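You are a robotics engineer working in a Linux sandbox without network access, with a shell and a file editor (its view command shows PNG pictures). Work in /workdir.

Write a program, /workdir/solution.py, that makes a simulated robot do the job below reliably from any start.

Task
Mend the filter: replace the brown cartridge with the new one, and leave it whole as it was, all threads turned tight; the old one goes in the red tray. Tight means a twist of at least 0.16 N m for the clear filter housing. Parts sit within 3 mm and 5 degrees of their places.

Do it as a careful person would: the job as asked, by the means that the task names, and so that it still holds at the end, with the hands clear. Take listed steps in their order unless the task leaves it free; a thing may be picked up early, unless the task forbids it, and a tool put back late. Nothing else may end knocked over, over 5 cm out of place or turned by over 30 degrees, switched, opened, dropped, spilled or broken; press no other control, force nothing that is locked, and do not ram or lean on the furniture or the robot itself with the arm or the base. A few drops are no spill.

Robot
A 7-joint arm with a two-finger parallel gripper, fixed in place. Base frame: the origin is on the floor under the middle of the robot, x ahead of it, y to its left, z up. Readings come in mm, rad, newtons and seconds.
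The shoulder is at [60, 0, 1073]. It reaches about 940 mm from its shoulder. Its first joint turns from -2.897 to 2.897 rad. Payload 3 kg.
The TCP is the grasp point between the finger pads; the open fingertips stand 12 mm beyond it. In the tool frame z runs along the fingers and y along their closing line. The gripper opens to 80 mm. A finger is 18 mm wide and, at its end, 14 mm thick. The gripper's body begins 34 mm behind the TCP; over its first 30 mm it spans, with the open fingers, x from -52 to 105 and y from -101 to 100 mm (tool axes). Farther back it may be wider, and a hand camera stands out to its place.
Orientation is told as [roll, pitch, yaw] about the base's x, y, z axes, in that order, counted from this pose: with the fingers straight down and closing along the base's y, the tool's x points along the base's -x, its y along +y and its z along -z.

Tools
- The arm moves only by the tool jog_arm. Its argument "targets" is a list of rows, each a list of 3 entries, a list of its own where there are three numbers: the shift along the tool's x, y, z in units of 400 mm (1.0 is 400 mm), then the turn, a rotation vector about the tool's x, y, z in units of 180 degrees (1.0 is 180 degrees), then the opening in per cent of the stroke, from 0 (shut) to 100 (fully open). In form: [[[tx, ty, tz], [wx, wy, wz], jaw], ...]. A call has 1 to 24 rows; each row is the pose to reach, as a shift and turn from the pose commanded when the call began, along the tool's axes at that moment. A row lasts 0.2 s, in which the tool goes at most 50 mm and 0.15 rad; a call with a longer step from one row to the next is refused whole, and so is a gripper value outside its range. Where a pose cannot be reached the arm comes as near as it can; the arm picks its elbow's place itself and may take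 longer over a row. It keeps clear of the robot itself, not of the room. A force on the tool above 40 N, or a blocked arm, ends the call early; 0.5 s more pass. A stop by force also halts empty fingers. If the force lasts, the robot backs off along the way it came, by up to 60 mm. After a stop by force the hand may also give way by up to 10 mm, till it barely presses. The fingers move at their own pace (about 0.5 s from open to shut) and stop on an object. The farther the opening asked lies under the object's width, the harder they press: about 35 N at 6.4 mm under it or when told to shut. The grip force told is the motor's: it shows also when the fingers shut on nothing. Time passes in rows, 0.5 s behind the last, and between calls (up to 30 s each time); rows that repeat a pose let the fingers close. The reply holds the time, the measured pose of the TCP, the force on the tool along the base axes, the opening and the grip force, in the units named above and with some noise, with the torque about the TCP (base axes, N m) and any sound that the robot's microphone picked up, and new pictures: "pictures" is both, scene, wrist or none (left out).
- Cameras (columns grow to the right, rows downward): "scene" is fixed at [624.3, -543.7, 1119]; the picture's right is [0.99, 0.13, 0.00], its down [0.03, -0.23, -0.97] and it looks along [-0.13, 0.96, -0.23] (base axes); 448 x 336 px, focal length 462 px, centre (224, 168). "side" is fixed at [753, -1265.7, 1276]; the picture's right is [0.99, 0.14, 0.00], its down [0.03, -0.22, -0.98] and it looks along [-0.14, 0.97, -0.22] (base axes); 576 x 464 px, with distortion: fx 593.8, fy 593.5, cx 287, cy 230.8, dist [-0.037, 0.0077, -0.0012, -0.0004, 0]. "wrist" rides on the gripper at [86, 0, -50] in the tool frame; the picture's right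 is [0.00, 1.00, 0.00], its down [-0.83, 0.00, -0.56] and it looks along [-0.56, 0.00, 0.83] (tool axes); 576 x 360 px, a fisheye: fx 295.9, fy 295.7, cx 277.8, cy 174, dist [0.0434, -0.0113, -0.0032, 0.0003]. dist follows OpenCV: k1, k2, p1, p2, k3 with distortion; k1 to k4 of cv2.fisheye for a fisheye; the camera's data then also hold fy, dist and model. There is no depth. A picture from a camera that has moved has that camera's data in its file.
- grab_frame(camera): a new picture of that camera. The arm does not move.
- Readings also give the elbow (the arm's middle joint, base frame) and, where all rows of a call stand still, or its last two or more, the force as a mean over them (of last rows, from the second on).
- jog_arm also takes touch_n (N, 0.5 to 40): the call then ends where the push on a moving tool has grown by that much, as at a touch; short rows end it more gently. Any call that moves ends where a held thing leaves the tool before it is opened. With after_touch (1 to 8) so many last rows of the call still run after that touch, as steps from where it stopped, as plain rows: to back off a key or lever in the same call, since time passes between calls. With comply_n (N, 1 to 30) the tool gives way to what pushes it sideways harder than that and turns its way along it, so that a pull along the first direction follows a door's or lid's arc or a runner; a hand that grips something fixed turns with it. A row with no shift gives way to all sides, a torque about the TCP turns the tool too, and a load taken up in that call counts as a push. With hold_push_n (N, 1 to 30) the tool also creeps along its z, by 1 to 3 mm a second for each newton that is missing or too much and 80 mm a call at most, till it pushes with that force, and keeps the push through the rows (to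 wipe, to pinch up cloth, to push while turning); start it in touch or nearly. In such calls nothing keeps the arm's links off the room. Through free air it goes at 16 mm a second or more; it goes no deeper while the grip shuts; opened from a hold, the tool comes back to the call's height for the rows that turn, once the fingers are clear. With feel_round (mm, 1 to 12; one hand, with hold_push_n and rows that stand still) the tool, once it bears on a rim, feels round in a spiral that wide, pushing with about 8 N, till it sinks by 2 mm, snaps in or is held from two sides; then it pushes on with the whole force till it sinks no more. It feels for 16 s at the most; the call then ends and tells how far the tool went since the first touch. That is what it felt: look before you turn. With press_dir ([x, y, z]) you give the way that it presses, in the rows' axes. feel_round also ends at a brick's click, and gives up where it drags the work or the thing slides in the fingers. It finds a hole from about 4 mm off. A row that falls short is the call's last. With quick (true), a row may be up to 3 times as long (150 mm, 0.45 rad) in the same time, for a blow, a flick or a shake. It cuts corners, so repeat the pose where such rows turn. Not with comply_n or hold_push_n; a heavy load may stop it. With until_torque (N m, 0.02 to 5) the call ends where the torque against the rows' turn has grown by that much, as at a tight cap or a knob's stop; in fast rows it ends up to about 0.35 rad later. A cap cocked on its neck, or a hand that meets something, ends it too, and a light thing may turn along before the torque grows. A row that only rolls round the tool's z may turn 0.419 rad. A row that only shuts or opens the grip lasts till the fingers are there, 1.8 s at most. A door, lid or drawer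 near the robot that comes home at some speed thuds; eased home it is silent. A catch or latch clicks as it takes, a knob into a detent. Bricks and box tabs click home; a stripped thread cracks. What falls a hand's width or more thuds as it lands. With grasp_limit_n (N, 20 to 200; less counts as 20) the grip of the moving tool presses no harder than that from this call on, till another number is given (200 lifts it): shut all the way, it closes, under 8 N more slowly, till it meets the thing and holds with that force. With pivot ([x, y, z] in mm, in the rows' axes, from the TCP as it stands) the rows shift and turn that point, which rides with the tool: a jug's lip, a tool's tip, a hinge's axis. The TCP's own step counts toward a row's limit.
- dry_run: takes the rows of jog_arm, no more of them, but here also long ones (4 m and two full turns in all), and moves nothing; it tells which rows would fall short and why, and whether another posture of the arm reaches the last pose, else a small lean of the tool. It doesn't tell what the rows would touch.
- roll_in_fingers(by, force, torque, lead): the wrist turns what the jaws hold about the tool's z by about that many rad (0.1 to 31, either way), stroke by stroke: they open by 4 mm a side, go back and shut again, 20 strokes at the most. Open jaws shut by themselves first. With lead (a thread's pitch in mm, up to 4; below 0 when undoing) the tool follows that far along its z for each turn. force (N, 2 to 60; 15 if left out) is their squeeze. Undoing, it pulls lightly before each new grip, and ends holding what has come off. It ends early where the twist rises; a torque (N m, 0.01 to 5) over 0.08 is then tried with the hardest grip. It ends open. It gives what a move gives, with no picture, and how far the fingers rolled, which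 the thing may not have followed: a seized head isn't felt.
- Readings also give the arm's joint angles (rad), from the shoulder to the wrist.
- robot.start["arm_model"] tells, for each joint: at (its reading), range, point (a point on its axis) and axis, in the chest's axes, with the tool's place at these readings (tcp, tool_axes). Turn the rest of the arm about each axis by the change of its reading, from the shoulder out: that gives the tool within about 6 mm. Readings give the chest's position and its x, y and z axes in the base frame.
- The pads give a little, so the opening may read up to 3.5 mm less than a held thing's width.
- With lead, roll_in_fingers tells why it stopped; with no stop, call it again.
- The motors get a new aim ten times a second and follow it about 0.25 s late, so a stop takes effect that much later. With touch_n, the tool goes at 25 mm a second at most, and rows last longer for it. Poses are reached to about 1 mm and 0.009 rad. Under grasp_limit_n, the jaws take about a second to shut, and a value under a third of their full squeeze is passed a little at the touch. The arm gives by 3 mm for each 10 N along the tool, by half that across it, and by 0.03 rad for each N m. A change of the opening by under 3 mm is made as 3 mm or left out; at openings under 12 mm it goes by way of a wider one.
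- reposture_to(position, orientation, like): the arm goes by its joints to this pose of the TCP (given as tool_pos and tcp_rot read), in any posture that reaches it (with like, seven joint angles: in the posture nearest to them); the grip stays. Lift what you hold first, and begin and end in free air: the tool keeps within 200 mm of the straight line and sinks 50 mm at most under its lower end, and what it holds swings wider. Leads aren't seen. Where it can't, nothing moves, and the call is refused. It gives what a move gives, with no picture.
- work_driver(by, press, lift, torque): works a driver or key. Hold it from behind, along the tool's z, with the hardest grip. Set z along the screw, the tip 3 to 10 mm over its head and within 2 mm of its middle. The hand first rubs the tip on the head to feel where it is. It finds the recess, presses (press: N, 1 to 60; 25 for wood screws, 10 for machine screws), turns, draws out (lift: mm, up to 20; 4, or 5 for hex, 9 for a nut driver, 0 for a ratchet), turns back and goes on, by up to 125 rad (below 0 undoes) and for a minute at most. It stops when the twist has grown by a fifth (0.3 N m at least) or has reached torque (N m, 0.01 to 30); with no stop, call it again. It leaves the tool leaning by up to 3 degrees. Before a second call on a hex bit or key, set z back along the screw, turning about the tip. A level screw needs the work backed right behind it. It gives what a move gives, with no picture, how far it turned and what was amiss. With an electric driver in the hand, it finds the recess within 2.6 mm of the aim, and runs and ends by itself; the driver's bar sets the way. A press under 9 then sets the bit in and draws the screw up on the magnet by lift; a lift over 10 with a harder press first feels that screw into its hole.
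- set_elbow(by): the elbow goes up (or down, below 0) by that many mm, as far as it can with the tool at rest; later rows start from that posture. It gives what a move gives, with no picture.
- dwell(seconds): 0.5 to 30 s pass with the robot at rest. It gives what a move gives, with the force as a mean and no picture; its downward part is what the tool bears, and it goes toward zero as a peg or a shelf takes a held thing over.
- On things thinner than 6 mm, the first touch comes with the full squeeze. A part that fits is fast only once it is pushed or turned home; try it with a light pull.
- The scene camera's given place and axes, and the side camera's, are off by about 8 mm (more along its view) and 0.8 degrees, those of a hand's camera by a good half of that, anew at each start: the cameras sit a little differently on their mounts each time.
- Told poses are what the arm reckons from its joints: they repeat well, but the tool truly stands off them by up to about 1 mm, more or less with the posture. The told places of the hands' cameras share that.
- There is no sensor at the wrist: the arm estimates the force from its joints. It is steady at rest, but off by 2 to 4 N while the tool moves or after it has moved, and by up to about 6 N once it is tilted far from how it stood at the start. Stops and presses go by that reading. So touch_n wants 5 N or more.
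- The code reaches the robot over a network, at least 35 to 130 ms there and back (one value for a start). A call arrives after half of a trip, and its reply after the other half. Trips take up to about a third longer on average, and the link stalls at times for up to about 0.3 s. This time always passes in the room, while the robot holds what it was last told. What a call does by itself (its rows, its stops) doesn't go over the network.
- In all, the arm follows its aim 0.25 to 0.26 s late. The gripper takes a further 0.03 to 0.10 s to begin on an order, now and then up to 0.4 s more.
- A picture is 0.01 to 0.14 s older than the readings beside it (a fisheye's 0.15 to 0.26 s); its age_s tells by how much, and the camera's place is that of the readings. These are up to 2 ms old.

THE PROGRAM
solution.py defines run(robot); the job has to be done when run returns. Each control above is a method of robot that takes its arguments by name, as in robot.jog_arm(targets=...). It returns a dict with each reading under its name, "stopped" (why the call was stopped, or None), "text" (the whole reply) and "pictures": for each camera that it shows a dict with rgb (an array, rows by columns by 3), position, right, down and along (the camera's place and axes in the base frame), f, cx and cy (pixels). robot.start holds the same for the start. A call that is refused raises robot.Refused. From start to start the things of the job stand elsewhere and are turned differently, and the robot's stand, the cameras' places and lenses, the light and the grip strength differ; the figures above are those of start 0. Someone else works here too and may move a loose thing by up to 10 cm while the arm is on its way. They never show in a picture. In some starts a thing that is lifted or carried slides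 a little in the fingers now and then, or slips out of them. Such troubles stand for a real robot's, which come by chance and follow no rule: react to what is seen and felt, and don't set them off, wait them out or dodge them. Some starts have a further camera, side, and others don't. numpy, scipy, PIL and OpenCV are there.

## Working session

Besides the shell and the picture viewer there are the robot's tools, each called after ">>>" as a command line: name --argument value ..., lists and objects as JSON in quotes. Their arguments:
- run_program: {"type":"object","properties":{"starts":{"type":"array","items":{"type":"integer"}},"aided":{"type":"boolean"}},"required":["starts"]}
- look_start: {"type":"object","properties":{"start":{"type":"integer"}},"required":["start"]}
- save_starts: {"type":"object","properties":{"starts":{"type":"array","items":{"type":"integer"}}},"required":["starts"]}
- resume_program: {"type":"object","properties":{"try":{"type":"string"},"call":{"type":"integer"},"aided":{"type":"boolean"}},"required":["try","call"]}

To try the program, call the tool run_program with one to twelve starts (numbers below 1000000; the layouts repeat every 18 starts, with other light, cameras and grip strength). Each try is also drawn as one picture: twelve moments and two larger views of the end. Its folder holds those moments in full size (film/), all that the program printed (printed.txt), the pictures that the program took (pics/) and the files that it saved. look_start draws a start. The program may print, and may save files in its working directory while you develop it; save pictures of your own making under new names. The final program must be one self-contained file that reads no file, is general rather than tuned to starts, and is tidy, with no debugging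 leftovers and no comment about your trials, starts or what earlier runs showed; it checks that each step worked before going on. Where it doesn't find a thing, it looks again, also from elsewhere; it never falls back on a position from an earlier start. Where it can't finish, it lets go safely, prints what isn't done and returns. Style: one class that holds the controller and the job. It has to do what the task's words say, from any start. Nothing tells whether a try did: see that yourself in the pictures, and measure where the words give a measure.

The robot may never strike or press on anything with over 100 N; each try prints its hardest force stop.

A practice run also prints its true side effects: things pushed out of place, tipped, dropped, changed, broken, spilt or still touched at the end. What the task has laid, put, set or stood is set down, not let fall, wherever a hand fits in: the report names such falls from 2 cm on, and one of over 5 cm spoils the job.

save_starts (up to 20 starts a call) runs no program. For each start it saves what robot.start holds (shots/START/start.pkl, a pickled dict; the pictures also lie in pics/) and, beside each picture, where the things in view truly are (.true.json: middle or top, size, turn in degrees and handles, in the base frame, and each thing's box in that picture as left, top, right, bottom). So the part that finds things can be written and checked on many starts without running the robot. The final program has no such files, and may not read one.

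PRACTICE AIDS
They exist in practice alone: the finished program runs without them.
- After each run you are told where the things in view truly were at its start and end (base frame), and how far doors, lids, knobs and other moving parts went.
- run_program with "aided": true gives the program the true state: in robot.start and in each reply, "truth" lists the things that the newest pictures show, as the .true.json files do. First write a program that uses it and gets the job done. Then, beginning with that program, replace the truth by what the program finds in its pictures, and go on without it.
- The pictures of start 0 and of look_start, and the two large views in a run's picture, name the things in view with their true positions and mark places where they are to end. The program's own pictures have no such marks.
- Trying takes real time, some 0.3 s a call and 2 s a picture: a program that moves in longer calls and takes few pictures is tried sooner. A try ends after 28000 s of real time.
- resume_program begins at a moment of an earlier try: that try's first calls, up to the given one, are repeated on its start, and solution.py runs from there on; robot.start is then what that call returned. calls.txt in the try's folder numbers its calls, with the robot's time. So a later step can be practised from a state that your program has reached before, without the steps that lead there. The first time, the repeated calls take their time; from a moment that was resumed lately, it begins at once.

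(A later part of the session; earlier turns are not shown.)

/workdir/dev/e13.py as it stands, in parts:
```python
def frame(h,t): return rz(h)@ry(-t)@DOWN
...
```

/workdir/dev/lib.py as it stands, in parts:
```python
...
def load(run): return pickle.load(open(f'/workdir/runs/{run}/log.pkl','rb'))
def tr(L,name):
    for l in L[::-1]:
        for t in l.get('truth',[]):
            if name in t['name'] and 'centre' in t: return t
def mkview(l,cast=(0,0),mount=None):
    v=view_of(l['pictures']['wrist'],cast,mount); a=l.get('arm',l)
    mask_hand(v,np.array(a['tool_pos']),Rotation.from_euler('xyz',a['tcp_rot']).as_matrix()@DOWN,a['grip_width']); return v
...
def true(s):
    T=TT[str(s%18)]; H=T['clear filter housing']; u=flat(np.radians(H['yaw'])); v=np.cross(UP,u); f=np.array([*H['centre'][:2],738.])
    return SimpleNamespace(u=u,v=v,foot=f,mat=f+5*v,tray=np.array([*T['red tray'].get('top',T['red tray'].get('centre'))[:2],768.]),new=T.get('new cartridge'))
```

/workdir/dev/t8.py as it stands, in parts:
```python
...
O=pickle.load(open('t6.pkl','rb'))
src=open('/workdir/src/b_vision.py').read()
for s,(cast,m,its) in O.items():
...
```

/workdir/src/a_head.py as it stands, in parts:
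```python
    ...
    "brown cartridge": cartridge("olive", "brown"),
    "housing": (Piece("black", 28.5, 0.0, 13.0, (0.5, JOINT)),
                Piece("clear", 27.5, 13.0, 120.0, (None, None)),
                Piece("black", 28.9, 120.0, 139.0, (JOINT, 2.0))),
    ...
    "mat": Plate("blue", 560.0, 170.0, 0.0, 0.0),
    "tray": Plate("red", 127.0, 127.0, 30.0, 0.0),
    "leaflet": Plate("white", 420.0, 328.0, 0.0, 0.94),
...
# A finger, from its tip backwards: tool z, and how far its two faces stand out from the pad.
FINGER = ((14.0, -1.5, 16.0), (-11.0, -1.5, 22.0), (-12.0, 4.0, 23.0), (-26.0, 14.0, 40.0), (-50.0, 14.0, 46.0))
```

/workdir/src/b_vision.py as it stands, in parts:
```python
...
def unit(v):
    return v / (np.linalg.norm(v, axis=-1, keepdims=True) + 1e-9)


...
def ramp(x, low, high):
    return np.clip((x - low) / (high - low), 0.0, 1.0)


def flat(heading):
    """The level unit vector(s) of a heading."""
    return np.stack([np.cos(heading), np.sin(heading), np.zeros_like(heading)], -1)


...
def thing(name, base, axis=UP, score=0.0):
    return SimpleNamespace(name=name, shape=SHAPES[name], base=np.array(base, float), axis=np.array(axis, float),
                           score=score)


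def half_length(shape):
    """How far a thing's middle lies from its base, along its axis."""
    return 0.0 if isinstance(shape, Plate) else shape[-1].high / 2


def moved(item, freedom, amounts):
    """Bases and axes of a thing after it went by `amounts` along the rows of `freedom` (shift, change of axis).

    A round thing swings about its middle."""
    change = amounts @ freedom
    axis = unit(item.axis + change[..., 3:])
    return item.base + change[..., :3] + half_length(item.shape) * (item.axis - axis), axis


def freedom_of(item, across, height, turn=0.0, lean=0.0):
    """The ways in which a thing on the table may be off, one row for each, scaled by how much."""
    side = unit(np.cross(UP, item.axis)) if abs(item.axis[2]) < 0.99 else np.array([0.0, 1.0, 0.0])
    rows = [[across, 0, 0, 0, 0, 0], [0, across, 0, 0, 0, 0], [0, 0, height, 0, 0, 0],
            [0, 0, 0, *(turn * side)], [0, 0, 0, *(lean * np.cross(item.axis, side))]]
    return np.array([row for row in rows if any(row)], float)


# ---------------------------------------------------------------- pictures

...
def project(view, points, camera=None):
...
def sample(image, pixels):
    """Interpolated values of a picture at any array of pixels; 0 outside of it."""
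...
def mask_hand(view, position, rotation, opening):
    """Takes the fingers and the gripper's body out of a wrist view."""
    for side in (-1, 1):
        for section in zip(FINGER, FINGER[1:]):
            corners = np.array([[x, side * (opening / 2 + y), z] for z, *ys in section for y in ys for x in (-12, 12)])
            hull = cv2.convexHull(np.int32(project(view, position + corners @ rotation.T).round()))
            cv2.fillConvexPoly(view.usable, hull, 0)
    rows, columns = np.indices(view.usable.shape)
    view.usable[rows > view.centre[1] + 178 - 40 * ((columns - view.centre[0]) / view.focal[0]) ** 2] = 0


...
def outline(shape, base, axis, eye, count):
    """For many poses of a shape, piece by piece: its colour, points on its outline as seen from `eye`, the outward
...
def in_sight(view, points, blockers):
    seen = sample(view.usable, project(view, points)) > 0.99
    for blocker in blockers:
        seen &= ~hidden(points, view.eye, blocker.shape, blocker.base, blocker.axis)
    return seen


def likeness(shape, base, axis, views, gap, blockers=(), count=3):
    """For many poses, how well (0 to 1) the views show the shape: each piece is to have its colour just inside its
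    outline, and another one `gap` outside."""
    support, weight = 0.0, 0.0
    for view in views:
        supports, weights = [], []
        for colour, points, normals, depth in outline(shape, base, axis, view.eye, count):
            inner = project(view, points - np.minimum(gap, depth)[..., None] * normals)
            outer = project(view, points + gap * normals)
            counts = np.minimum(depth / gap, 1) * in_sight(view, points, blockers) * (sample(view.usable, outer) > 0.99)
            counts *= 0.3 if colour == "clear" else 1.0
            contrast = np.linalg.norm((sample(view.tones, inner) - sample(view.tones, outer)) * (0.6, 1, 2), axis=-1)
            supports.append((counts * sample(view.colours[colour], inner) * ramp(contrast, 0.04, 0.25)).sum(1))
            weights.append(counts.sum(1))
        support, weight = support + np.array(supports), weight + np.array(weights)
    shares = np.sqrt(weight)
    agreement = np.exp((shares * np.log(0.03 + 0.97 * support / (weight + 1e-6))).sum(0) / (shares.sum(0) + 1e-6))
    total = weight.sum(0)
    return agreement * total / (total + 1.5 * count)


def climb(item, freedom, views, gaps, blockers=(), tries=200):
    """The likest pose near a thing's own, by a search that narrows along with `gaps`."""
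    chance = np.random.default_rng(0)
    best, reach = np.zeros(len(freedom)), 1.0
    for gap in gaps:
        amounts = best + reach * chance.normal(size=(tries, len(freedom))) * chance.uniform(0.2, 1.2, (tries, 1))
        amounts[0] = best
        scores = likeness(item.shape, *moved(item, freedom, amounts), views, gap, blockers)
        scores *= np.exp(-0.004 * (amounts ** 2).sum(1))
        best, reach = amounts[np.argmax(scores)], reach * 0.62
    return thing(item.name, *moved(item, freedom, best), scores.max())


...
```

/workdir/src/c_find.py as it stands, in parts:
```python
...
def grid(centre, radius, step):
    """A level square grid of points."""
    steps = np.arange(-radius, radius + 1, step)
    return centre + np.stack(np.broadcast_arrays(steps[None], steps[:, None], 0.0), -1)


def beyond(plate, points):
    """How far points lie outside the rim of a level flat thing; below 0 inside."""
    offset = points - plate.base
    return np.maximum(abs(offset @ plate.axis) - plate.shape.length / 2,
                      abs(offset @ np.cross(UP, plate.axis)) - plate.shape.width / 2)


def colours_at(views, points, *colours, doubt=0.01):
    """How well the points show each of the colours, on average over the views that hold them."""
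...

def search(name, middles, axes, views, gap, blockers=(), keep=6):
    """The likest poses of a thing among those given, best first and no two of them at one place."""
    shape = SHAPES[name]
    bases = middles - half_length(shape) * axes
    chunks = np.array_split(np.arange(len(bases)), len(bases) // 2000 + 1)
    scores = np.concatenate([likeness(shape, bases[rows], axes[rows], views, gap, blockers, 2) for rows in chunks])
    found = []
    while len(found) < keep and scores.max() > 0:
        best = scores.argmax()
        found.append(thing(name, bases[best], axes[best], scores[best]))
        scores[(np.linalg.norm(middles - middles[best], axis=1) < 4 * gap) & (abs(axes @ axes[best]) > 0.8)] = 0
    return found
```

View /workdir/dev/c.png

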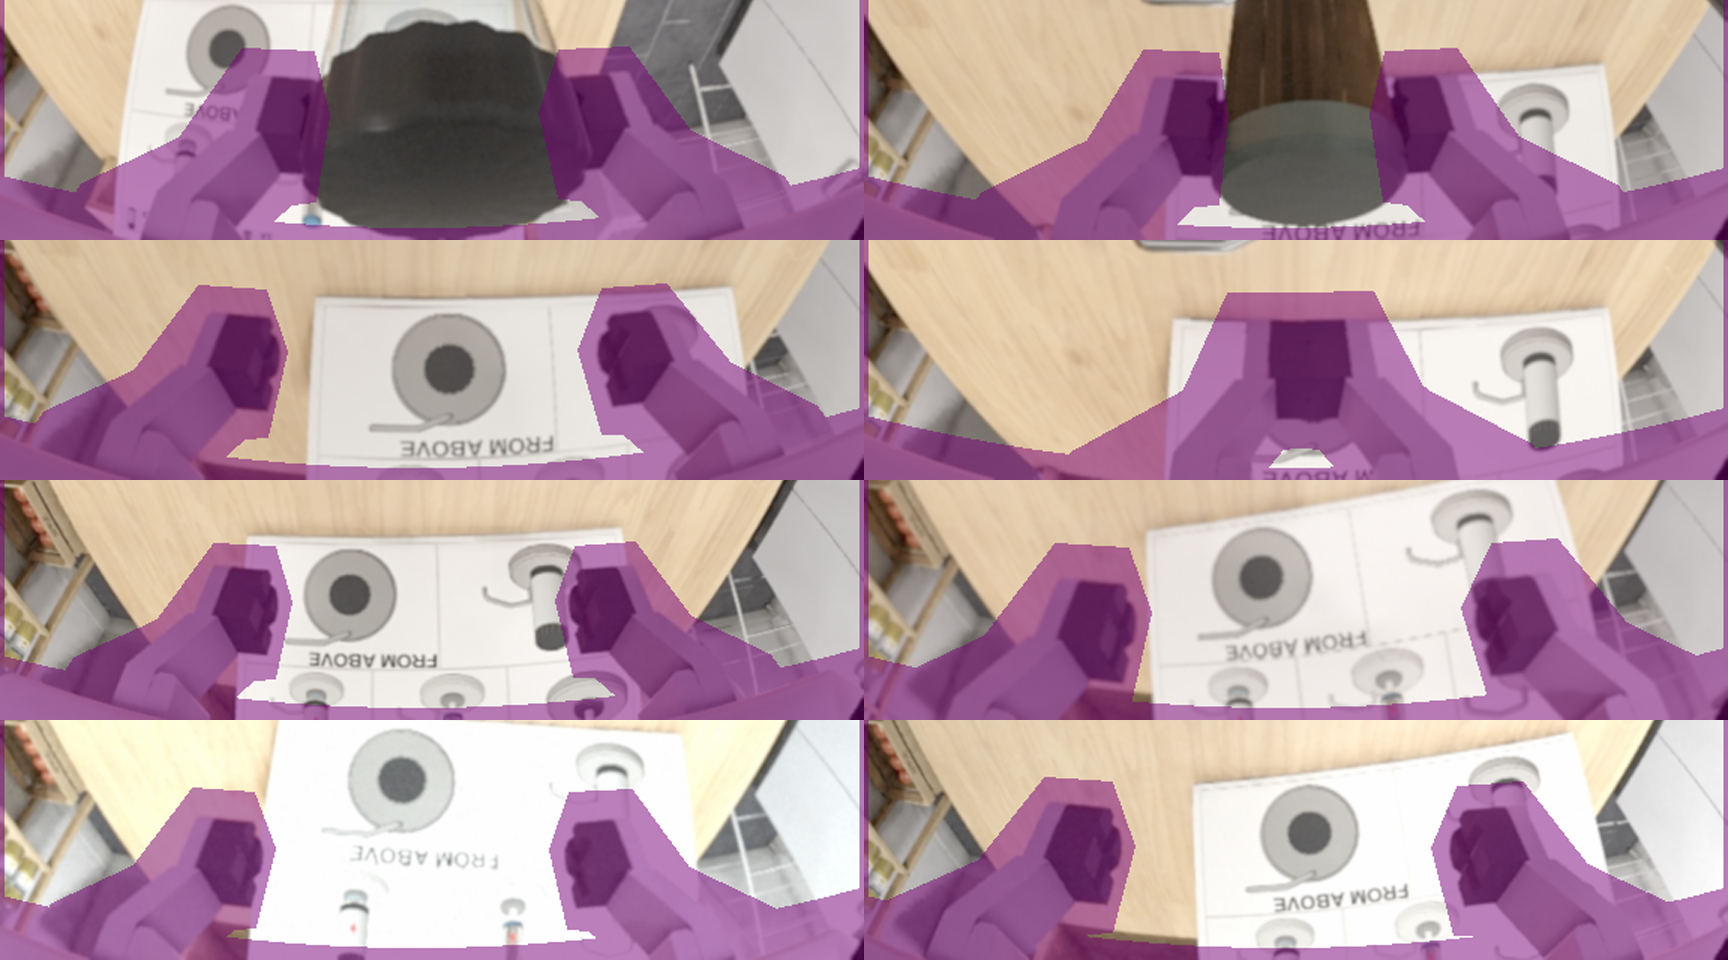

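```bash
cd /workdir && sed -i 's/"black", 28.5, 0.0, 13.0/"black", 29.0, 0.0, 13.5/; s/27.5, 13.0, 120.0/27.5, 13.5, 120.0/; s/((14.0, -1.5, 16.0)/((12.0, -1.5, 16.0)/; s/127.0, 127.0/126.0, 126.0/' src/a_head.py && sed -i 's/for x in (-12, 12)/for x in (-11, 11)/' src/b_vision.py && grep -l dry_run dev/*.py; cat dev/e12.py; python3 -c "
import pickle
S=pickle.load(open('shots/0/start.pkl','rb')); 
for k,v in S['arm_model'].items(): print(k,v)
"; grep -h -i -A3 "dry" runs/*/printed.txt | head -20 | cut -c1-400; tail -32 runs/016_start13/printed.txt | cut -c1-170
```

```text
def run(robot):
    b=B(robot); b.jaw=0
    T=lambda r=None:[(t['name'][:5],t['centre'],t['yaw']) for t in (r or b.pic())['truth'] if 'centre' in t and ('hous' in t['name'] or 'foot' in t['name'])]
    def S(tag): print(tag,b.r['tcp_rot'][2],b.r['ft_torque'][2],b.r['contact_force'],b.r.get('heard'),(b.r['stopped'] or '')[:90],T())
    S('start')
    for thr,ast in ((0.15,0.3),(0.2,0.1),(0.3,0.05),(0.3,0.03)):
        b.rel(w=(0,0,-1.0),ast=0.3,hold=1); S('back')
        if ast<0.06: b.rel(w=(0,0,0.5),ast=0.3)
        b.rel(w=(0,0,1.15 if ast>0.06 else 0.68),ast=ast,until_torque=thr); S('until %s %s'%(thr,ast))
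        b.sync(); b.go(b.p,rz(-0.263)@DOWN,hold=1); S('home')
    for k in range(10):
        b.rel(w=(0,0,0.08),ast=0.04,hold=1); S('more')
    b.rel(jaw=100,hold=2); S('open')
    b.save()
at [-0.18727, -0.60406, -0.02077, 2.52514, -0.01152, 1.22016, -0.19949]
range [[-2.86234, 2.86234], [-1.72788, 1.72788], [-2.86234, 2.86234], [0.10472, 3.03687], [-2.86234, 2.86234], [-0.57596, 3.12414], [-3.64774, 2.07694]]
point [[60.0, 0.0, 0.0], [60.0, 0.0, 0.0], [-116.3, 33.4, 260.1], [-50.0, 19.1, 306.9], [331.1, -59.2, 252.6], [331.1, -59.2, 252.6], [417.4, -76.6, 145.6]]
axis [[0.0, 0.0, 1.0], [0.1861, 0.9825, 0.0], [-0.558, 0.1057, 0.8231], [0.2028, 0.9791, 0.0118], [0.9205, -0.1865, -0.3433], [0.199, 0.98, 0.001], [0.0004, 0.0009, -1.0]]
slides [False, False, False, False, False, False, False]
tcp [417.4, -76.5, 45.6]
tool_axes [[-1.0, 0.0009, -0.0004], [0.0009, 1.0, 0.0009], [0.0004, 0.0009, -1.0]]
start -0.263 0.28 [-1.0, -0.9, 2.0] None  [('clear', [646.0, 470.0, 830.0], 50.0), ('filte', [658.0, 465.0, 771.0], -45.0)]
back 0.724 0.02 [2.3, 0.8, 1.5] None  [('clear', [646.0, 470.0, 830.0], 107.0), ('filte', [658.0, 465.0, 771.0], -45.0)]
until 0.15 0.3 -0.152 -0.02 [0.4, 0.8, 0.7] None stopped in row 4: the torque grew by the amount asked; the commanded pose is now the measu [('clear', [646.0, 470.0, 830.
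home -0.255 0.22 [-0.5, -0.7, 0.6] None  [('clear', [646.0, 470.0, 830.0], 52.0), ('filte', [658.0, 464.0, 771.0], -46.0)]
back 0.743 0.0 [-1.8, 2.3, -1.5] None  [('clear', [646.0, 470.0, 830.0], 109.0), ('filte', [658.0, 464.0, 771.0], -46.0)]
until 0.2 0.1 -0.213 -0.26 [-0.4, 0.8, -0.8] None stopped in row 12: the torque grew by the amount asked; the commanded pose is now the meas [('clear', [646.0, 470.0, 830
home -0.248 0.26 [0.3, -0.1, 0.3] None  [('clear', [646.0, 470.0, 830.0], 52.0), ('filte', [658.0, 464.0, 771.0], -46.0)]
back 0.749 -0.05 [-0.4, 2.8, -2.0] None  [('clear', [646.0, 470.0, 830.0], 109.0), ('filte', [658.0, 464.0, 771.0], -46.0)]
until 0.3 0.05 -0.005 -0.08 [-1.4, -0.2, -0.5] None stopped in row 6: the torque grew by the amount asked; the commanded pose is now the measu [('clear', [646.0, 470.0, 8
home -0.253 0.16 [0.1, -0.8, -0.4] None  [('clear', [646.0, 470.0, 830.0], 52.0), ('filte', [658.0, 464.0, 771.0], -46.0)]
back 0.738 -0.04 [-0.6, -0.9, -1.5] None  [('clear', [646.0, 470.0, 830.0], 109.0), ('filte', [658.0, 464.0, 771.0], -46.0)]
until 0.3 0.03 -0.225 -0.13 [0.2, -0.5, -1.5] None stopped in row 17: the torque grew by the amount asked; the commanded pose is now the meas [('clear', [646.0, 470.0, 83
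home -0.253 0.17 [-1.4, -1.8, -0.1] None  [('clear', [646.0, 470.0, 830.0], 52.0), ('filte', [658.0, 464.0, 771.0], -46.0)]
more -0.33 0.23 [-0.3, -0.9, 1.2] None  [('clear', [646.0, 470.0, 830.0], 47.0), ('filte', [658.0, 464.0, 771.0], -46.0)]
more -0.394 0.87 [-0.6, 1.5, 0.4] None  [('clear', [646.0, 471.0, 830.0], 44.0), ('filte', [658.0, 464.0, 771.0], -48.0)]
more -0.469 0.88 [-0.8, 1.4, -2.3] None  [('clear', [646.0, 471.0, 830.0], 40.0), ('filte', [657.0, 463.0, 771.0], -52.0)]
more -0.553 0.94 [-1.8, -0.1, -1.7] None  [('clear', [645.0, 471.0, 830.0], 37.0), ('filte', [656.0, 463.0, 771.0], -55.0)]
more -0.629 0.8 [0.9, 0.5, -1.2] None  [('clear', [646.0, 470.0, 830.0], 34.0), ('filte', [657.0, 462.0, 771.0], -58.0)]
more -0.722 0.5 [-1.1, -1.2, 0.5] None  [('clear', [646.0, 471.0, 830.0], 33.0), ('filte', [656.0, 462.0, 771.0], -59.0)]
more -0.796 0.59 [0.5, -0.6, 0.9] None  [('clear', [646.0, 471.0, 830.0], 33.0), ('filte', [656.0, 462.0, 771.0], -59.0)]
more -0.871 0.93 [0.0, -1.0, -0.1] None  [('clear', [646.0, 471.0, 830.0], 29.0), ('filte', [655.0, 462.0, 771.0], -63.0)]
more -0.953 0.8 [1.2, 0.5, -1.0] None  [('clear', [646.0, 471.0, 830.0], 25.0), ('filte', [655.0, 461.0, 771.0], -67.0)]
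more -1.034 0.89 [-1.2, -0.5, -2.2] None  [('clear', [646.0, 471.0, 830.0], 21.0), ('filte', [654.0, 460.0, 771.0], -72.0)]
open -1.061 -0.04 [-1.6, 0.5, -3.0] None  [('clear', [646.0, 471.0, 830.0], 21.0), ('filte', [654.0, 460.0, 771.0], -72.0)]
```

```bash
cd /workdir && cat dev/e10.py dev/e11.py | cut -c1-200; cut -c1-150 runs/015_start13/printed.txt | tail -45; cat runs/015_start13/calls.txt | head -8 | cut -c1-250
```

```text
def run(robot):
    b=B(robot); b.jaw=b.r['grip_width']/0.8
    T=lambda r=None:print('    ',[(t['name'][:5],t['centre'],t['yaw'],t['tilt']) for t in (r or b.pic())['truth'] if 'centre' in t and ('hous' in t['name'] or 'foot' in t['name'] or 'brown' in t['name
    b.show(); T()
    b.rel(jaw=100,hold=2); b.unwind(1.5); b.sync()
    yaw=b.r['tcp_rot'][2]
    b.exact([647,470,893],rz(yaw)@DOWN); b.show()
    b.rel(jaw=0,hold=3); b.show('grip')
    for k in range(11):
        b.rel((0,0,-0.4*3/6.283),(0,0,-0.4),hold=1); b.show('turn'); 
        if k%2: T()
    b.rel((0,0,-5),step=1,hold=1); b.show('pull'); T()
    b.save()
def run(robot):
    b=B(robot); b.jaw=0
    T=lambda r=None:print('    ',[(t['name'][:5],t['centre'],t['yaw'],t['tilt']) for t in (r or b.pic())['truth'] if 'centre' in t and ('hous' in t['name'] or 'foot' in t['name'])])
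    def tq(n=4):
        v=[]
        for i in range(n): b.r=robot.dwell(seconds=0.5); v.append(b.r['ft_torque'][2])
        print('    Tz',v,b.r['mean force'],b.r['tcp_rot'],b.r['tool_pos'])
    tq(8)
    b.rel((0,0,10),step=1,touch_n=6); b.show('down'); T()
    L=3/6.283
    for s in range(3):
        a=4.9
        b.rel((0,0,a*L),(0,0,a),step=50,ast=0.3,hold=1); b.show('turn'); T(); tq(2)
        b.rel(jaw=90,hold=1); b.rel(w=(0,0,-a),ast=0.4,hold=1); b.show('back'); b.rel(jaw=0,hold=2); b.show('grip')
    for k in range(14):
        a=0.35 if k<10 else 0.15
        b.rel((0,0,a*L),(0,0,a),ast=0.1,hold=1); b.show('turn'); T(); tq(3)
    b.save()
    Tz [-0.06, -0.06] [-0.01, 1.44, -0.58] [0.002, 0.0, -1.075] [647.2, 469.7, 886.8]
back t 145.0 p [646.4, 469.4, 887.5] rot [0.004, 0.002, -2.452] F [-1.3, 0.2, -1.2] T [-0.1, -0.03, -0.04] w 72.1 0.0 q7 -2.899 stop None
grip t 146.3 p [646.4, 469.3, 887.5] rot [0.004, 0.002, -2.454] F [-1.3, -2.3, -1.1] T [-0.09, -0.03, -0.05] w 57.8 32.6 q7 -2.899 stop None
turn t 147.9 p [646.3, 469.5, 887.3] rot [0.003, 0.002, -2.805] F [1.0, -0.5, 0.4] T [0.11, 0.14, -0.08] w 57.8 33.3 q7 -2.569 stop None
     [('clear', [646.0, 470.0, 831.0], -95.0, 0), ('filte', [659.0, 465.0, 771.0], -45.0, 0)]
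    Tz [-0.08, -0.08, -0.08] [0.9, -0.25, 0.36] [0.003, 0.002, -2.803] [646.3, 469.5, 887.3]
turn t 152.8 p [646.3, 469.7, 887.1] rot [0.003, 0.0, 3.129] F [-1.4, 0.6, -0.6] T [0.01, -0.03, -0.1] w 57.8 32.9 q7 -2.241 stop None
     [('clear', [646.0, 470.0, 831.0], -115.0, 0), ('filte', [659.0, 465.0, 771.0], -45.0, 0)]
    Tz [-0.1, -0.09, -0.09] [-1.19, 0.4, -0.65] [0.003, 0.002, 3.129] [646.3, 469.7, 887.1]
turn t 157.7 p [646.3, 469.9, 887.0] rot [0.004, 0.0, 2.781] F [0.4, 0.2, -0.6] T [0.08, 0.11, -0.14] w 57.8 33.2 q7 -1.915 stop None
     [('clear', [646.0, 470.0, 831.0], -135.0, 0), ('filte', [659.0, 464.0, 771.0], -45.0, 0)]
    Tz [-0.14, -0.14, -0.13] [0.37, 0.03, -0.58] [0.004, 0.0, 2.781] [646.4, 469.9, 887.0]
turn t 162.5 p [646.5, 470.2, 886.9] rot [0.005, 0.0, 2.429] F [-0.4, 0.1, -0.1] T [0.0, -0.06, -0.09] w 57.8 33.1 q7 -1.587 stop None
     [('clear', [646.0, 470.0, 831.0], -155.0, 0), ('filte', [659.0, 464.0, 771.0], -45.0, 0)]
    Tz [-0.09, -0.07, -0.07] [-0.51, 0.38, -0.13] [0.003, 0.0, 2.431] [646.5, 470.1, 886.9]
turn t 167.4 p [646.7, 470.3, 886.7] rot [0.006, 0.002, 2.081] F [1.3, 0.9, -0.3] T [-0.12, -0.03, -0.09] w 57.8 32.8 q7 -1.262 stop None
     [('clear', [646.0, 470.0, 831.0], -175.0, 0), ('filte', [659.0, 464.0, 771.0], -45.0, 0)]
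    Tz [-0.09, -0.08, -0.08] [1.18, 1.03, -0.24] [0.006, 0.002, 2.081] [646.7, 470.3, 886.7]
turn t 172.3 p [646.8, 470.4, 886.5] rot [0.005, 0.002, 1.73] F [0.6, 1.6, -1.4] T [-0.04, 0.04, -0.08] w 57.8 33.3 q7 -0.935 stop None
     [('clear', [646.0, 470.0, 831.0], 165.0, 0), ('filte', [659.0, 464.0, 771.0], -45.0, 0)]
    Tz [-0.08, -0.07, -0.06] [0.45, 1.31, -1.45] [0.005, 0.002, 1.732] [646.8, 470.3, 886.5]
turn t 177.2 p [647.0, 470.3, 886.4] rot [0.003, 0.002, 1.381] F [-0.9, -0.1, -0.1] T [0.04, -0.07, -0.21] w 57.8 33.2 q7 -0.613 stop None
     [('clear', [646.0, 470.0, 830.0], 145.0, 0), ('filte', [659.0, 464.0, 771.0], -45.0, 0)]
    Tz [-0.2, -0.2, -0.19] [-1.0, -0.43, 0.02] [0.003, 0.002, 1.382] [647.0, 470.3, 886.4]
turn t 182.1 p [647.2, 470.3, 886.2] rot [0.004, 0.003, 1.033] F [0.2, 1.3, 1.2] T [0.06, 0.23, -0.13] w 57.8 33.0 q7 -0.288 stop None
     [('clear', [646.0, 470.0, 830.0], 125.0, 0), ('filte', [659.0, 464.0, 771.0], -45.0, 0)]
    Tz [-0.13, -0.13, -0.12] [0.17, 1.49, 1.55] [0.004, 0.003, 1.033] [647.1, 470.3, 886.2]
turn t 187.0 p [647.1, 470.1, 886.0] rot [0.002, 0.004, 0.679] F [2.3, 0.1, 1.8] T [0.25, 0.06, -0.01] w 57.8 33.0 q7 0.042 stop None
     [('clear', [646.0, 470.0, 830.0], 104.0, 0), ('filte', [658.0, 464.0, 771.0], -45.0, 0)]
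    Tz [-0.01, -0.01, 0.0] [1.95, -0.22, 1.95] [0.002, 0.004, 0.679] [647.0, 470.1, 886.0]
turn t 191.8 p [647.2, 470.0, 885.9] rot [0.002, 0.003, 0.331] F [-0.8, -2.2, 0.5] T [0.28, 0.03, -0.03] w 57.8 32.9 q7 0.365 stop None
     [('clear', [646.0, 470.0, 830.0], 84.0, 0), ('filte', [658.0, 464.0, 771.0], -45.0, 0)]
    Tz [-0.04, -0.04, -0.04] [-0.81, -2.16, 0.43] [0.002, 0.003, 0.331] [647.2, 470.0, 885.9]
turn t 196.3 p [647.1, 470.0, 885.8] rot [0.0, 0.003, 0.18] F [0.0, -0.8, 2.1] T [0.22, 0.16, -0.03] w 57.8 32.8 q7 0.506 stop None
     [('clear', [646.0, 470.0, 830.0], 76.0, 0), ('filte', [658.0, 464.0, 771.0], -45.0, 0)]
    Tz [-0.03, -0.04, -0.02] [0.13, -0.7, 2.3] [0.0, 0.001, 0.18] [647.1, 470.0, 885.8]
turn t 200.8 p [647.1, 469.9, 885.7] rot [0.0, 0.002, 0.028] F [-0.8, -1.6, 1.7] T [0.01, -0.05, 0.01] w 57.8 33.0 q7 0.648 stop None
     [('clear', [646.0, 470.0, 830.0], 67.0, 0), ('filte', [658.0, 464.0, 771.0], -45.0, 0)]
    Tz [0.0, -0.01, -0.01] [-0.86, -1.51, 1.63] [0.0, 0.002, 0.028] [647.1, 469.9, 885.7]
turn t 205.2 p [647.1, 469.9, 885.6] rot [0.0, 0.0, -0.117] F [-0.4, -1.1, 1.6] T [0.18, 0.11, 0.14] w 57.8 33.4 q7 0.782 stop None
     [('clear', [646.0, 470.0, 830.0], 59.0, 0), ('filte', [658.0, 465.0, 771.0], -45.0, 0)]
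    Tz [0.12, 0.11, 0.11] [-0.41, -1.2, 1.53] [0.0, -0.002, -0.117] [647.1, 469.9, 885.6]
turn t 209.7 p [647.1, 469.8, 885.6] rot [0.0, -0.001, -0.263] F [-1.0, -0.9, 2.0] T [0.13, -0.04, 0.28] w 57.8 33.0 q7 0.92 stop None
     [('clear', [646.0, 470.0, 830.0], 50.0, 0), ('filte', [658.0, 465.0, 771.0], -45.0, 0)]
    Tz [0.27, 0.25, 0.24] [-1.02, -0.93, 1.91] [0.0, -0.001, -0.265] [647.1, 469.8, 885.6]
1 2.8 s jog_arm
2 4.0 s jog_arm
3 5.5 s jog_arm
4 6.7 s jog_arm
5 70.0 s roll_in_fingers
6 70.0 s grab_frame
7 71.4 s jog_arm
8 74.8 s jog_arm
```

```bash
cd /workdir && cat > src/a_head.py <<'E'
"""Replaces the cartridge of a tap filter.

Lengths are in mm, angles in rad, places in the base frame. Things are found by matching the outlines of their
known shapes to the pictures. A round thing has a `base` (the middle of its open end) and an `axis` (towards its
closed end); a flat one has its middle as `base` and the direction of its long side as `axis`. A pose of the hand is
[x, y, z, heading, tilt]: the fingers close level, and `tilt` swings them from straight down towards `heading`.
"""
from collections import namedtuple
from types import SimpleNamespace

import cv2
import numpy as np
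from scipy.optimize import least_squares
from scipy.spatial import ConvexHull
from scipy.spatial.transform import Rotation

UP = np.array([0.0, 0.0, 1.0])
RISE = np.array([0.0, 0.0, 1.0, 0.0, 0.0])

# ---------------------------------------------------------------- the things

NEW, OLD, HOUSING = "new cartridge", "brown cartridge", "housing"

# A piece of a round thing. Each end is None (no edge to see), JOINT (meets the next piece) or a free rim's bevel.
Piece = namedtuple("Piece", "colour radius low high ends")
# A rectangle with walls of `height` under it, leaning by `lean` about its long side.
Plate = namedtuple("Plate", "colour length width height lean")
JOINT = "joint"


def cartridge_pieces(caps, pleats):
    return (Piece(caps, 20.0, 0.0, 8.5, (0.0, JOINT)),
            Piece(pleats, 19.2, 8.5, 94.0, (None, None)),
            Piece(caps, 20.0, 94.0, 103.0, (JOINT, 3.0)))


def housing_pieces(low):
    return (Piece("black", 29.0, low, low + 13.5, (0.5, JOINT)),
            Piece("clear", 27.5, low + 13.5, low + 120.0, (None, None)),
            Piece("black", 28.9, low + 120.0, low + 139.0, (JOINT, 2.0)))


SEAT = {NEW: 34.0, OLD: 34.0, HOUSING: 22.0}  # how high each part's base sits over the foot's
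FOOT_TOP = Piece("grey", 61.7, 20.8, 21.0, (0.0, 0.0))
SHAPES = {
    NEW: cartridge_pieces("blue", "pale"),
    OLD: cartridge_pieces("olive", "brown"),
    HOUSING: housing_pieces(0.0),
    "foot": (FOOT_TOP, Piece("black", 23.4, 21.0, 34.0, (0.0, 1.5)), Piece("grey", 7.0, 34.0, 54.0, (None, None))),
    "closed filter": (FOOT_TOP, *housing_pieces(SEAT[HOUSING])),
    "mat": Plate("blue", 560.0, 170.0, 0.0, 0.0),
    "tray": Plate("red", 126.0, 126.0, 30.0, 0.0),
    "leaflet": Plate("white", 420.0, 328.0, 0.0, 0.94),
}
SPOUT = np.linspace([0.0, 58.0, 63.0], [87.0, 70.0, 63.0], 12)  # along its top, in the foot's axes
MAT_THICKNESS, TRAY_DEPTH = 8.0, 26.0
THREAD, LEAD = 6 * np.pi, 3.0 / (2 * np.pi)  # the housing's thread: its whole turn, and mm for each rad

# ---------------------------------------------------------------- the robot

SHOULDER = np.array([60.0, 0.0, 1073.0])
CAMERA = np.array([86.0, 0.0, -50.0])
HEADINGS = (-1.6, 3.3)  # what the last joint allows, counted from the bearing of the hand
# A finger, from its tip backwards: tool z, and how far its two faces stand out from the pad.
FINGER = ((12.0, -1.5, 16.0), (-11.0, -1.5, 22.0), (-12.0, 4.0, 23.0), (-26.0, 14.0, 40.0), (-50.0, 14.0, 46.0))
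E
python3 - <<'E'
s=open('/workdir/src/b_vision.py').read()
a=s.index('def likeness'); b=s.index('def climb')
s=s[:a]+'''def likeness(shape, base, axis, views, gap, blockers=(), count=3):
    """For many poses, how well (0 to 1) the views show the shape: each piece is to have its colour just inside its
    outline, and another one `gap` outside."""
    support, weight, whole = 0.0, 0.0, 0.0
    for view in views:
        supports, weights = [], []
        for colour, points, normals, depth in outline(shape, base, axis, view.eye, count):
            inner = project(view, points - np.minimum(gap, depth)[..., None] * normals)
            outer = project(view, points + gap * normals)
            counts = np.minimum(depth / gap, 1) * (0.3 if colour == "clear" else 1.0)
            whole = whole + counts.sum(1) / len(views)
            counts *= in_sight(view, points, blockers) * (sample(view.usable, outer) > 0.99)
            contrast = np.linalg.norm((sample(view.tones, inner) - sample(view.tones, outer)) * (0.6, 1, 2), axis=-1)
            supports.append((counts * sample(view.colours[colour], inner) * ramp(contrast, 0.04, 0.25)).sum(1))
            weights.append(counts.sum(1))
        support, weight = support + np.array(supports), weight + np.array(weights)
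    shares = np.sqrt(weight)
    agreement = np.exp((shares * np.log(0.03 + 0.97 * support / (weight + 1e-6))).sum(0) / (shares.sum(0) + 1e-6))
    return agreement * ramp(weight.sum(0) / whole, 0.1, 0.6)


'''+s[b:]
s=s.replace("def climb(item, freedom, views, gaps, blockers=(), tries=200):","def climb(item, freedom, views, gaps, blockers=(), tries=120):")
open('/workdir/src/b_vision.py','w').write(s)
s=open('/workdir/src/c_find.py').read()
a=s.index('def search(')
s=s[:a]+'''def table_edges(views, mat):
    """The sides of the table top around the mat, as rows (outward normal, offset)."""
    points = grid(mat.base - MAT_THICKNESS * UP, 600, 10)
    bare = np.uint8(colours_at(views, points, "wood", "blue").sum(0) > 0.7)
    _, labels = cv2.connectedComponents(cv2.morphologyEx(bare, cv2.MORPH_OPEN, np.ones((4, 4))))
    around_mat = np.unique(labels[beyond(mat, points) < 40])
    return ConvexHull(points[np.isin(labels, around_mat[around_mat > 0])][:, :2]).equations


def spout_of(views, foot):
    """Points along the spout, from the foot's base: where the views show neither table nor mat nor tray."""
    spouts = SPOUT @ Rotation.from_rotvec(np.arange(0, 2 * np.pi, 0.02)[:, None] * UP).as_matrix()
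    background = [colours_at(views, foot.base + spouts[:, 5:] * (scale, scale, 1) - 3 * UP, "wood", "blue", "red").sum(0)
                  for scale in (0.85, 1.0, 1.15)]
    return spouts[(np.minimum(background[0], background[2]) - background[1]).mean(1).argmax()]


def search(name, spots, views, blockers=()):
    """The likest pose of a thing that rests on one of the spots, standing or lying."""
    shape = SHAPES[name]
    if isinstance(shape, Plate):
        gap, colour = shape.width / 12, shape.colour
        ways = [(shape.height + np.sin(shape.lean) * shape.width / 2, axis) for axis in flat(np.arange(36) * np.pi / 18)]
    else:
        gap, colour = 7.0, shape[1].colour if name in (NEW, OLD) else "clear"
        ways = [(half_length(shape), UP)]
        if name in SEAT:
            ways += [(shape[0].radius, axis) for axis in flat(np.arange(14) * np.pi / 14)]
    middles = np.concatenate([spots + height * UP for height, _ in ways])
    axes = np.repeat([axis for _, axis in ways], len(spots), 0)
    likely = colours_at(views, middles, colour)[0] > 0.3
    middles, axes = middles[likely], axes[likely]
    bases, scores = middles - half_length(shape) * axes, np.zeros(len(middles))
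    for start in range(0, len(bases), 2000):
        rows = slice(start, start + 2000)
        scores[rows] = likeness(shape, bases[rows], axes[rows], views, gap, blockers, 2)
    found = [thing(name, spots[0])]
    while len(found) < 8 and scores.any():
        best = scores.argmax()
        item = thing(name, bases[best], axes[best])
        found.append(climb(item, freedom_of(item, gap * 0.7), views, gap * np.array([1, 0.8, 0.6, 0.5, 0.43]), blockers))
        scores[(np.linalg.norm(middles - middles[best], axis=1) < 4 * gap) & (abs(axes @ axes[best]) > 0.8)] = 0
    return max(found, key=lambda item: item.score)
'''
open('/workdir/src/c_find.py','w').write(s)
s=open('/workdir/src/b_vision.py').read()
a=s.index('def freedom_of'); b=s.index('# ---------------------------------------------------------------- pictures')
s=s[:a]+'''def freedom_of(item, across, height=0.3):
    """The ways in which a thing at rest may be off, one row for each, scaled by how much."""
    rows = [[across, 0, 0, 0, 0, 0], [0, across, 0, 0, 0, 0], [0, 0, height, 0, 0, 0]]
    if not stands(item):
        side = unit(np.cross(UP, item.axis))
        if isinstance(item.shape, Plate):
            rows.append([0, 0, 0, *(side * 2 * across / item.shape.length)])
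        else:
            rows[2][2] = max(height, across / 2)
            rows += [[0, 0, 0, *(side * across / 40)], [0, 0, 0, *(np.cross(item.axis, side) * across / 70)]]
    return np.array(rows, float)


'''+s[b:]
s=s.replace('''def moved(item, freedom, amounts):''','''def middle_of(item):
    return item.base + half_length(item.shape) * item.axis


def stands(item):
    """Whether a thing stands on one of its ends."""
    return abs(item.axis[2]) > 0.97


def moved(item, freedom, amounts):''')
open('/workdir/src/b_vision.py','w').write(s)
E
cd dev && cat > t9.py <<'E'
from lib import *
O=pickle.load(open('t6.pkl','rb')); ims=[]
for s,(cast,m,its) in O.items():
    if s==0: continue
    L=load(f'017_start{s}'); T=true(s); t=time.time()
    V=[mkview(l,cast,m) for l in L[1:7]]
    mat=thing('mat',T.mat,T.u); eq=table_edges(V[:3],mat)
    mar=lambda P:-(P[...,:2]@eq[:,:2].T+eq[:,2]).max(-1)
    ext=[next(d for d in range(0,900,5) if mar(T.foot+d*a)<0) for a in (T.u,-T.u,T.v,-T.v)]
    sp=spout_of(V,thing('foot',T.foot))
    a=np.degrees(np.arctan2(sp[-1]@T.v,sp[-1]@T.u)-np.arctan2(70,87))
    def spots(step):
        P=grid(mat.base,500,step).reshape(-1,3); P=P[mar(P)>0]; P[:,2]-=8*(beyond(mat,P)>0); return P
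    r=[]
    for n,st,ref in (('closed filter',10,T.foot),('tray',15,T.tray),('leaflet',25,T.mat),(NEW,10,None)):
        t=time.time(); i=search(n,spots(st),V[:3]); 
        if ref is None: e=middle_of(i)-tr(L[:4],'new')['centre']
        else: e=i.base-ref
        r.append('%s %.2f %.0fs'%(e.round(),i.score,time.time()-t))
    print(s,ext,'spout %.0f'%a,*r)
E
python3 t9.py
```

```text
1 [480, 470, 505, 210] spout -1 [ 1. -1. -0.] 0.86 1s [ 1. -1.  0.] 1.00 0s [134. 266. 125.] 0.99 0s [-1. -3.  0.] 0.85 2s
2 [480, 465, 505, 210] spout 1 [2. 1. 0.] 0.90 1s [ 3.  1. -0.] 1.00 0s [111. 288. 124.] 1.00 0s [-1. -1.  0.] 0.88 2s
3 [475, 465, 505, 210] spout 0 [ 1. -1. -0.] 0.89 1s [ 3.  0. -0.] 1.00 0s [217. 254. 124.] 0.98 0s [-0. -2.  0.] 0.85 2s
4 [470, 460, 535, 210] spout 0 [ 0.  1. -0.] 0.89 1s [ 3.  0. -0.] 1.00 0s [127. 313. 124.] 0.97 0s [-1. -2.  0.] 0.91 2s
5 [475, 460, 440, 210] spout -1 [-0. -1.  0.] 0.89 1s [ 2. -2. -0.] 1.00 0s [146. 146. 125.] 0.89 0s [-0. -2.  1.] 0.87 2s
6 [475, 460, 465, 210] spout 0 [ 1. -1.  0.] 0.88 1s [ 3. -2.  0.] 1.00 0s [144. 203. 124.] 0.93 0s [-2. -0.  0.] 0.88 2s
7 [480, 460, 495, 210] spout 4 [2. 1. 0.] 0.84 1s [5. 1. 0.] 0.99 0s [151. 250. 124.] 0.96 0s [ 1. -0.  1.] 0.82 2s
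8 [480, 470, 480, 210] spout 3 [ 1.  1. -0.] 0.83 1s [ 3. -0.  0.] 1.00 0s [133. 235. 124.] 0.69 0s [ 0. -1.  0.] 0.82 3s
9 [475, 470, 510, 210] spout 1 [-1. -0. -0.] 0.86 1s [1. 1. 0.] 1.00 0s [198. 263. 125.] 0.96 0s [-2.  2.  1.] 0.78 2s
10 [480, 465, 495, 210] spout -1 [ 0. -1. -0.] 0.87 1s [ 2. -1.  0.] 1.00 0s [124. 266. 125.] 0.99 0s [ 1. -0.  0.] 0.59 2s
13 [480, 460, 480, 210] spout 3 [3. 0. 0.] 0.85 1s [4. 0. 0.] 1.00 0s [179. 224. 125.] 0.99 0s [1. 1. 0.] 0.82 3s
14 [455, 475, 515, 210] spout 2 [ 2. -0.  0.] 0.89 1s [ 4. -0. -0.] 1.00 0s [259.  69. 125.] 0.98 0s [1. 1. 2.] 0.85 2s
```

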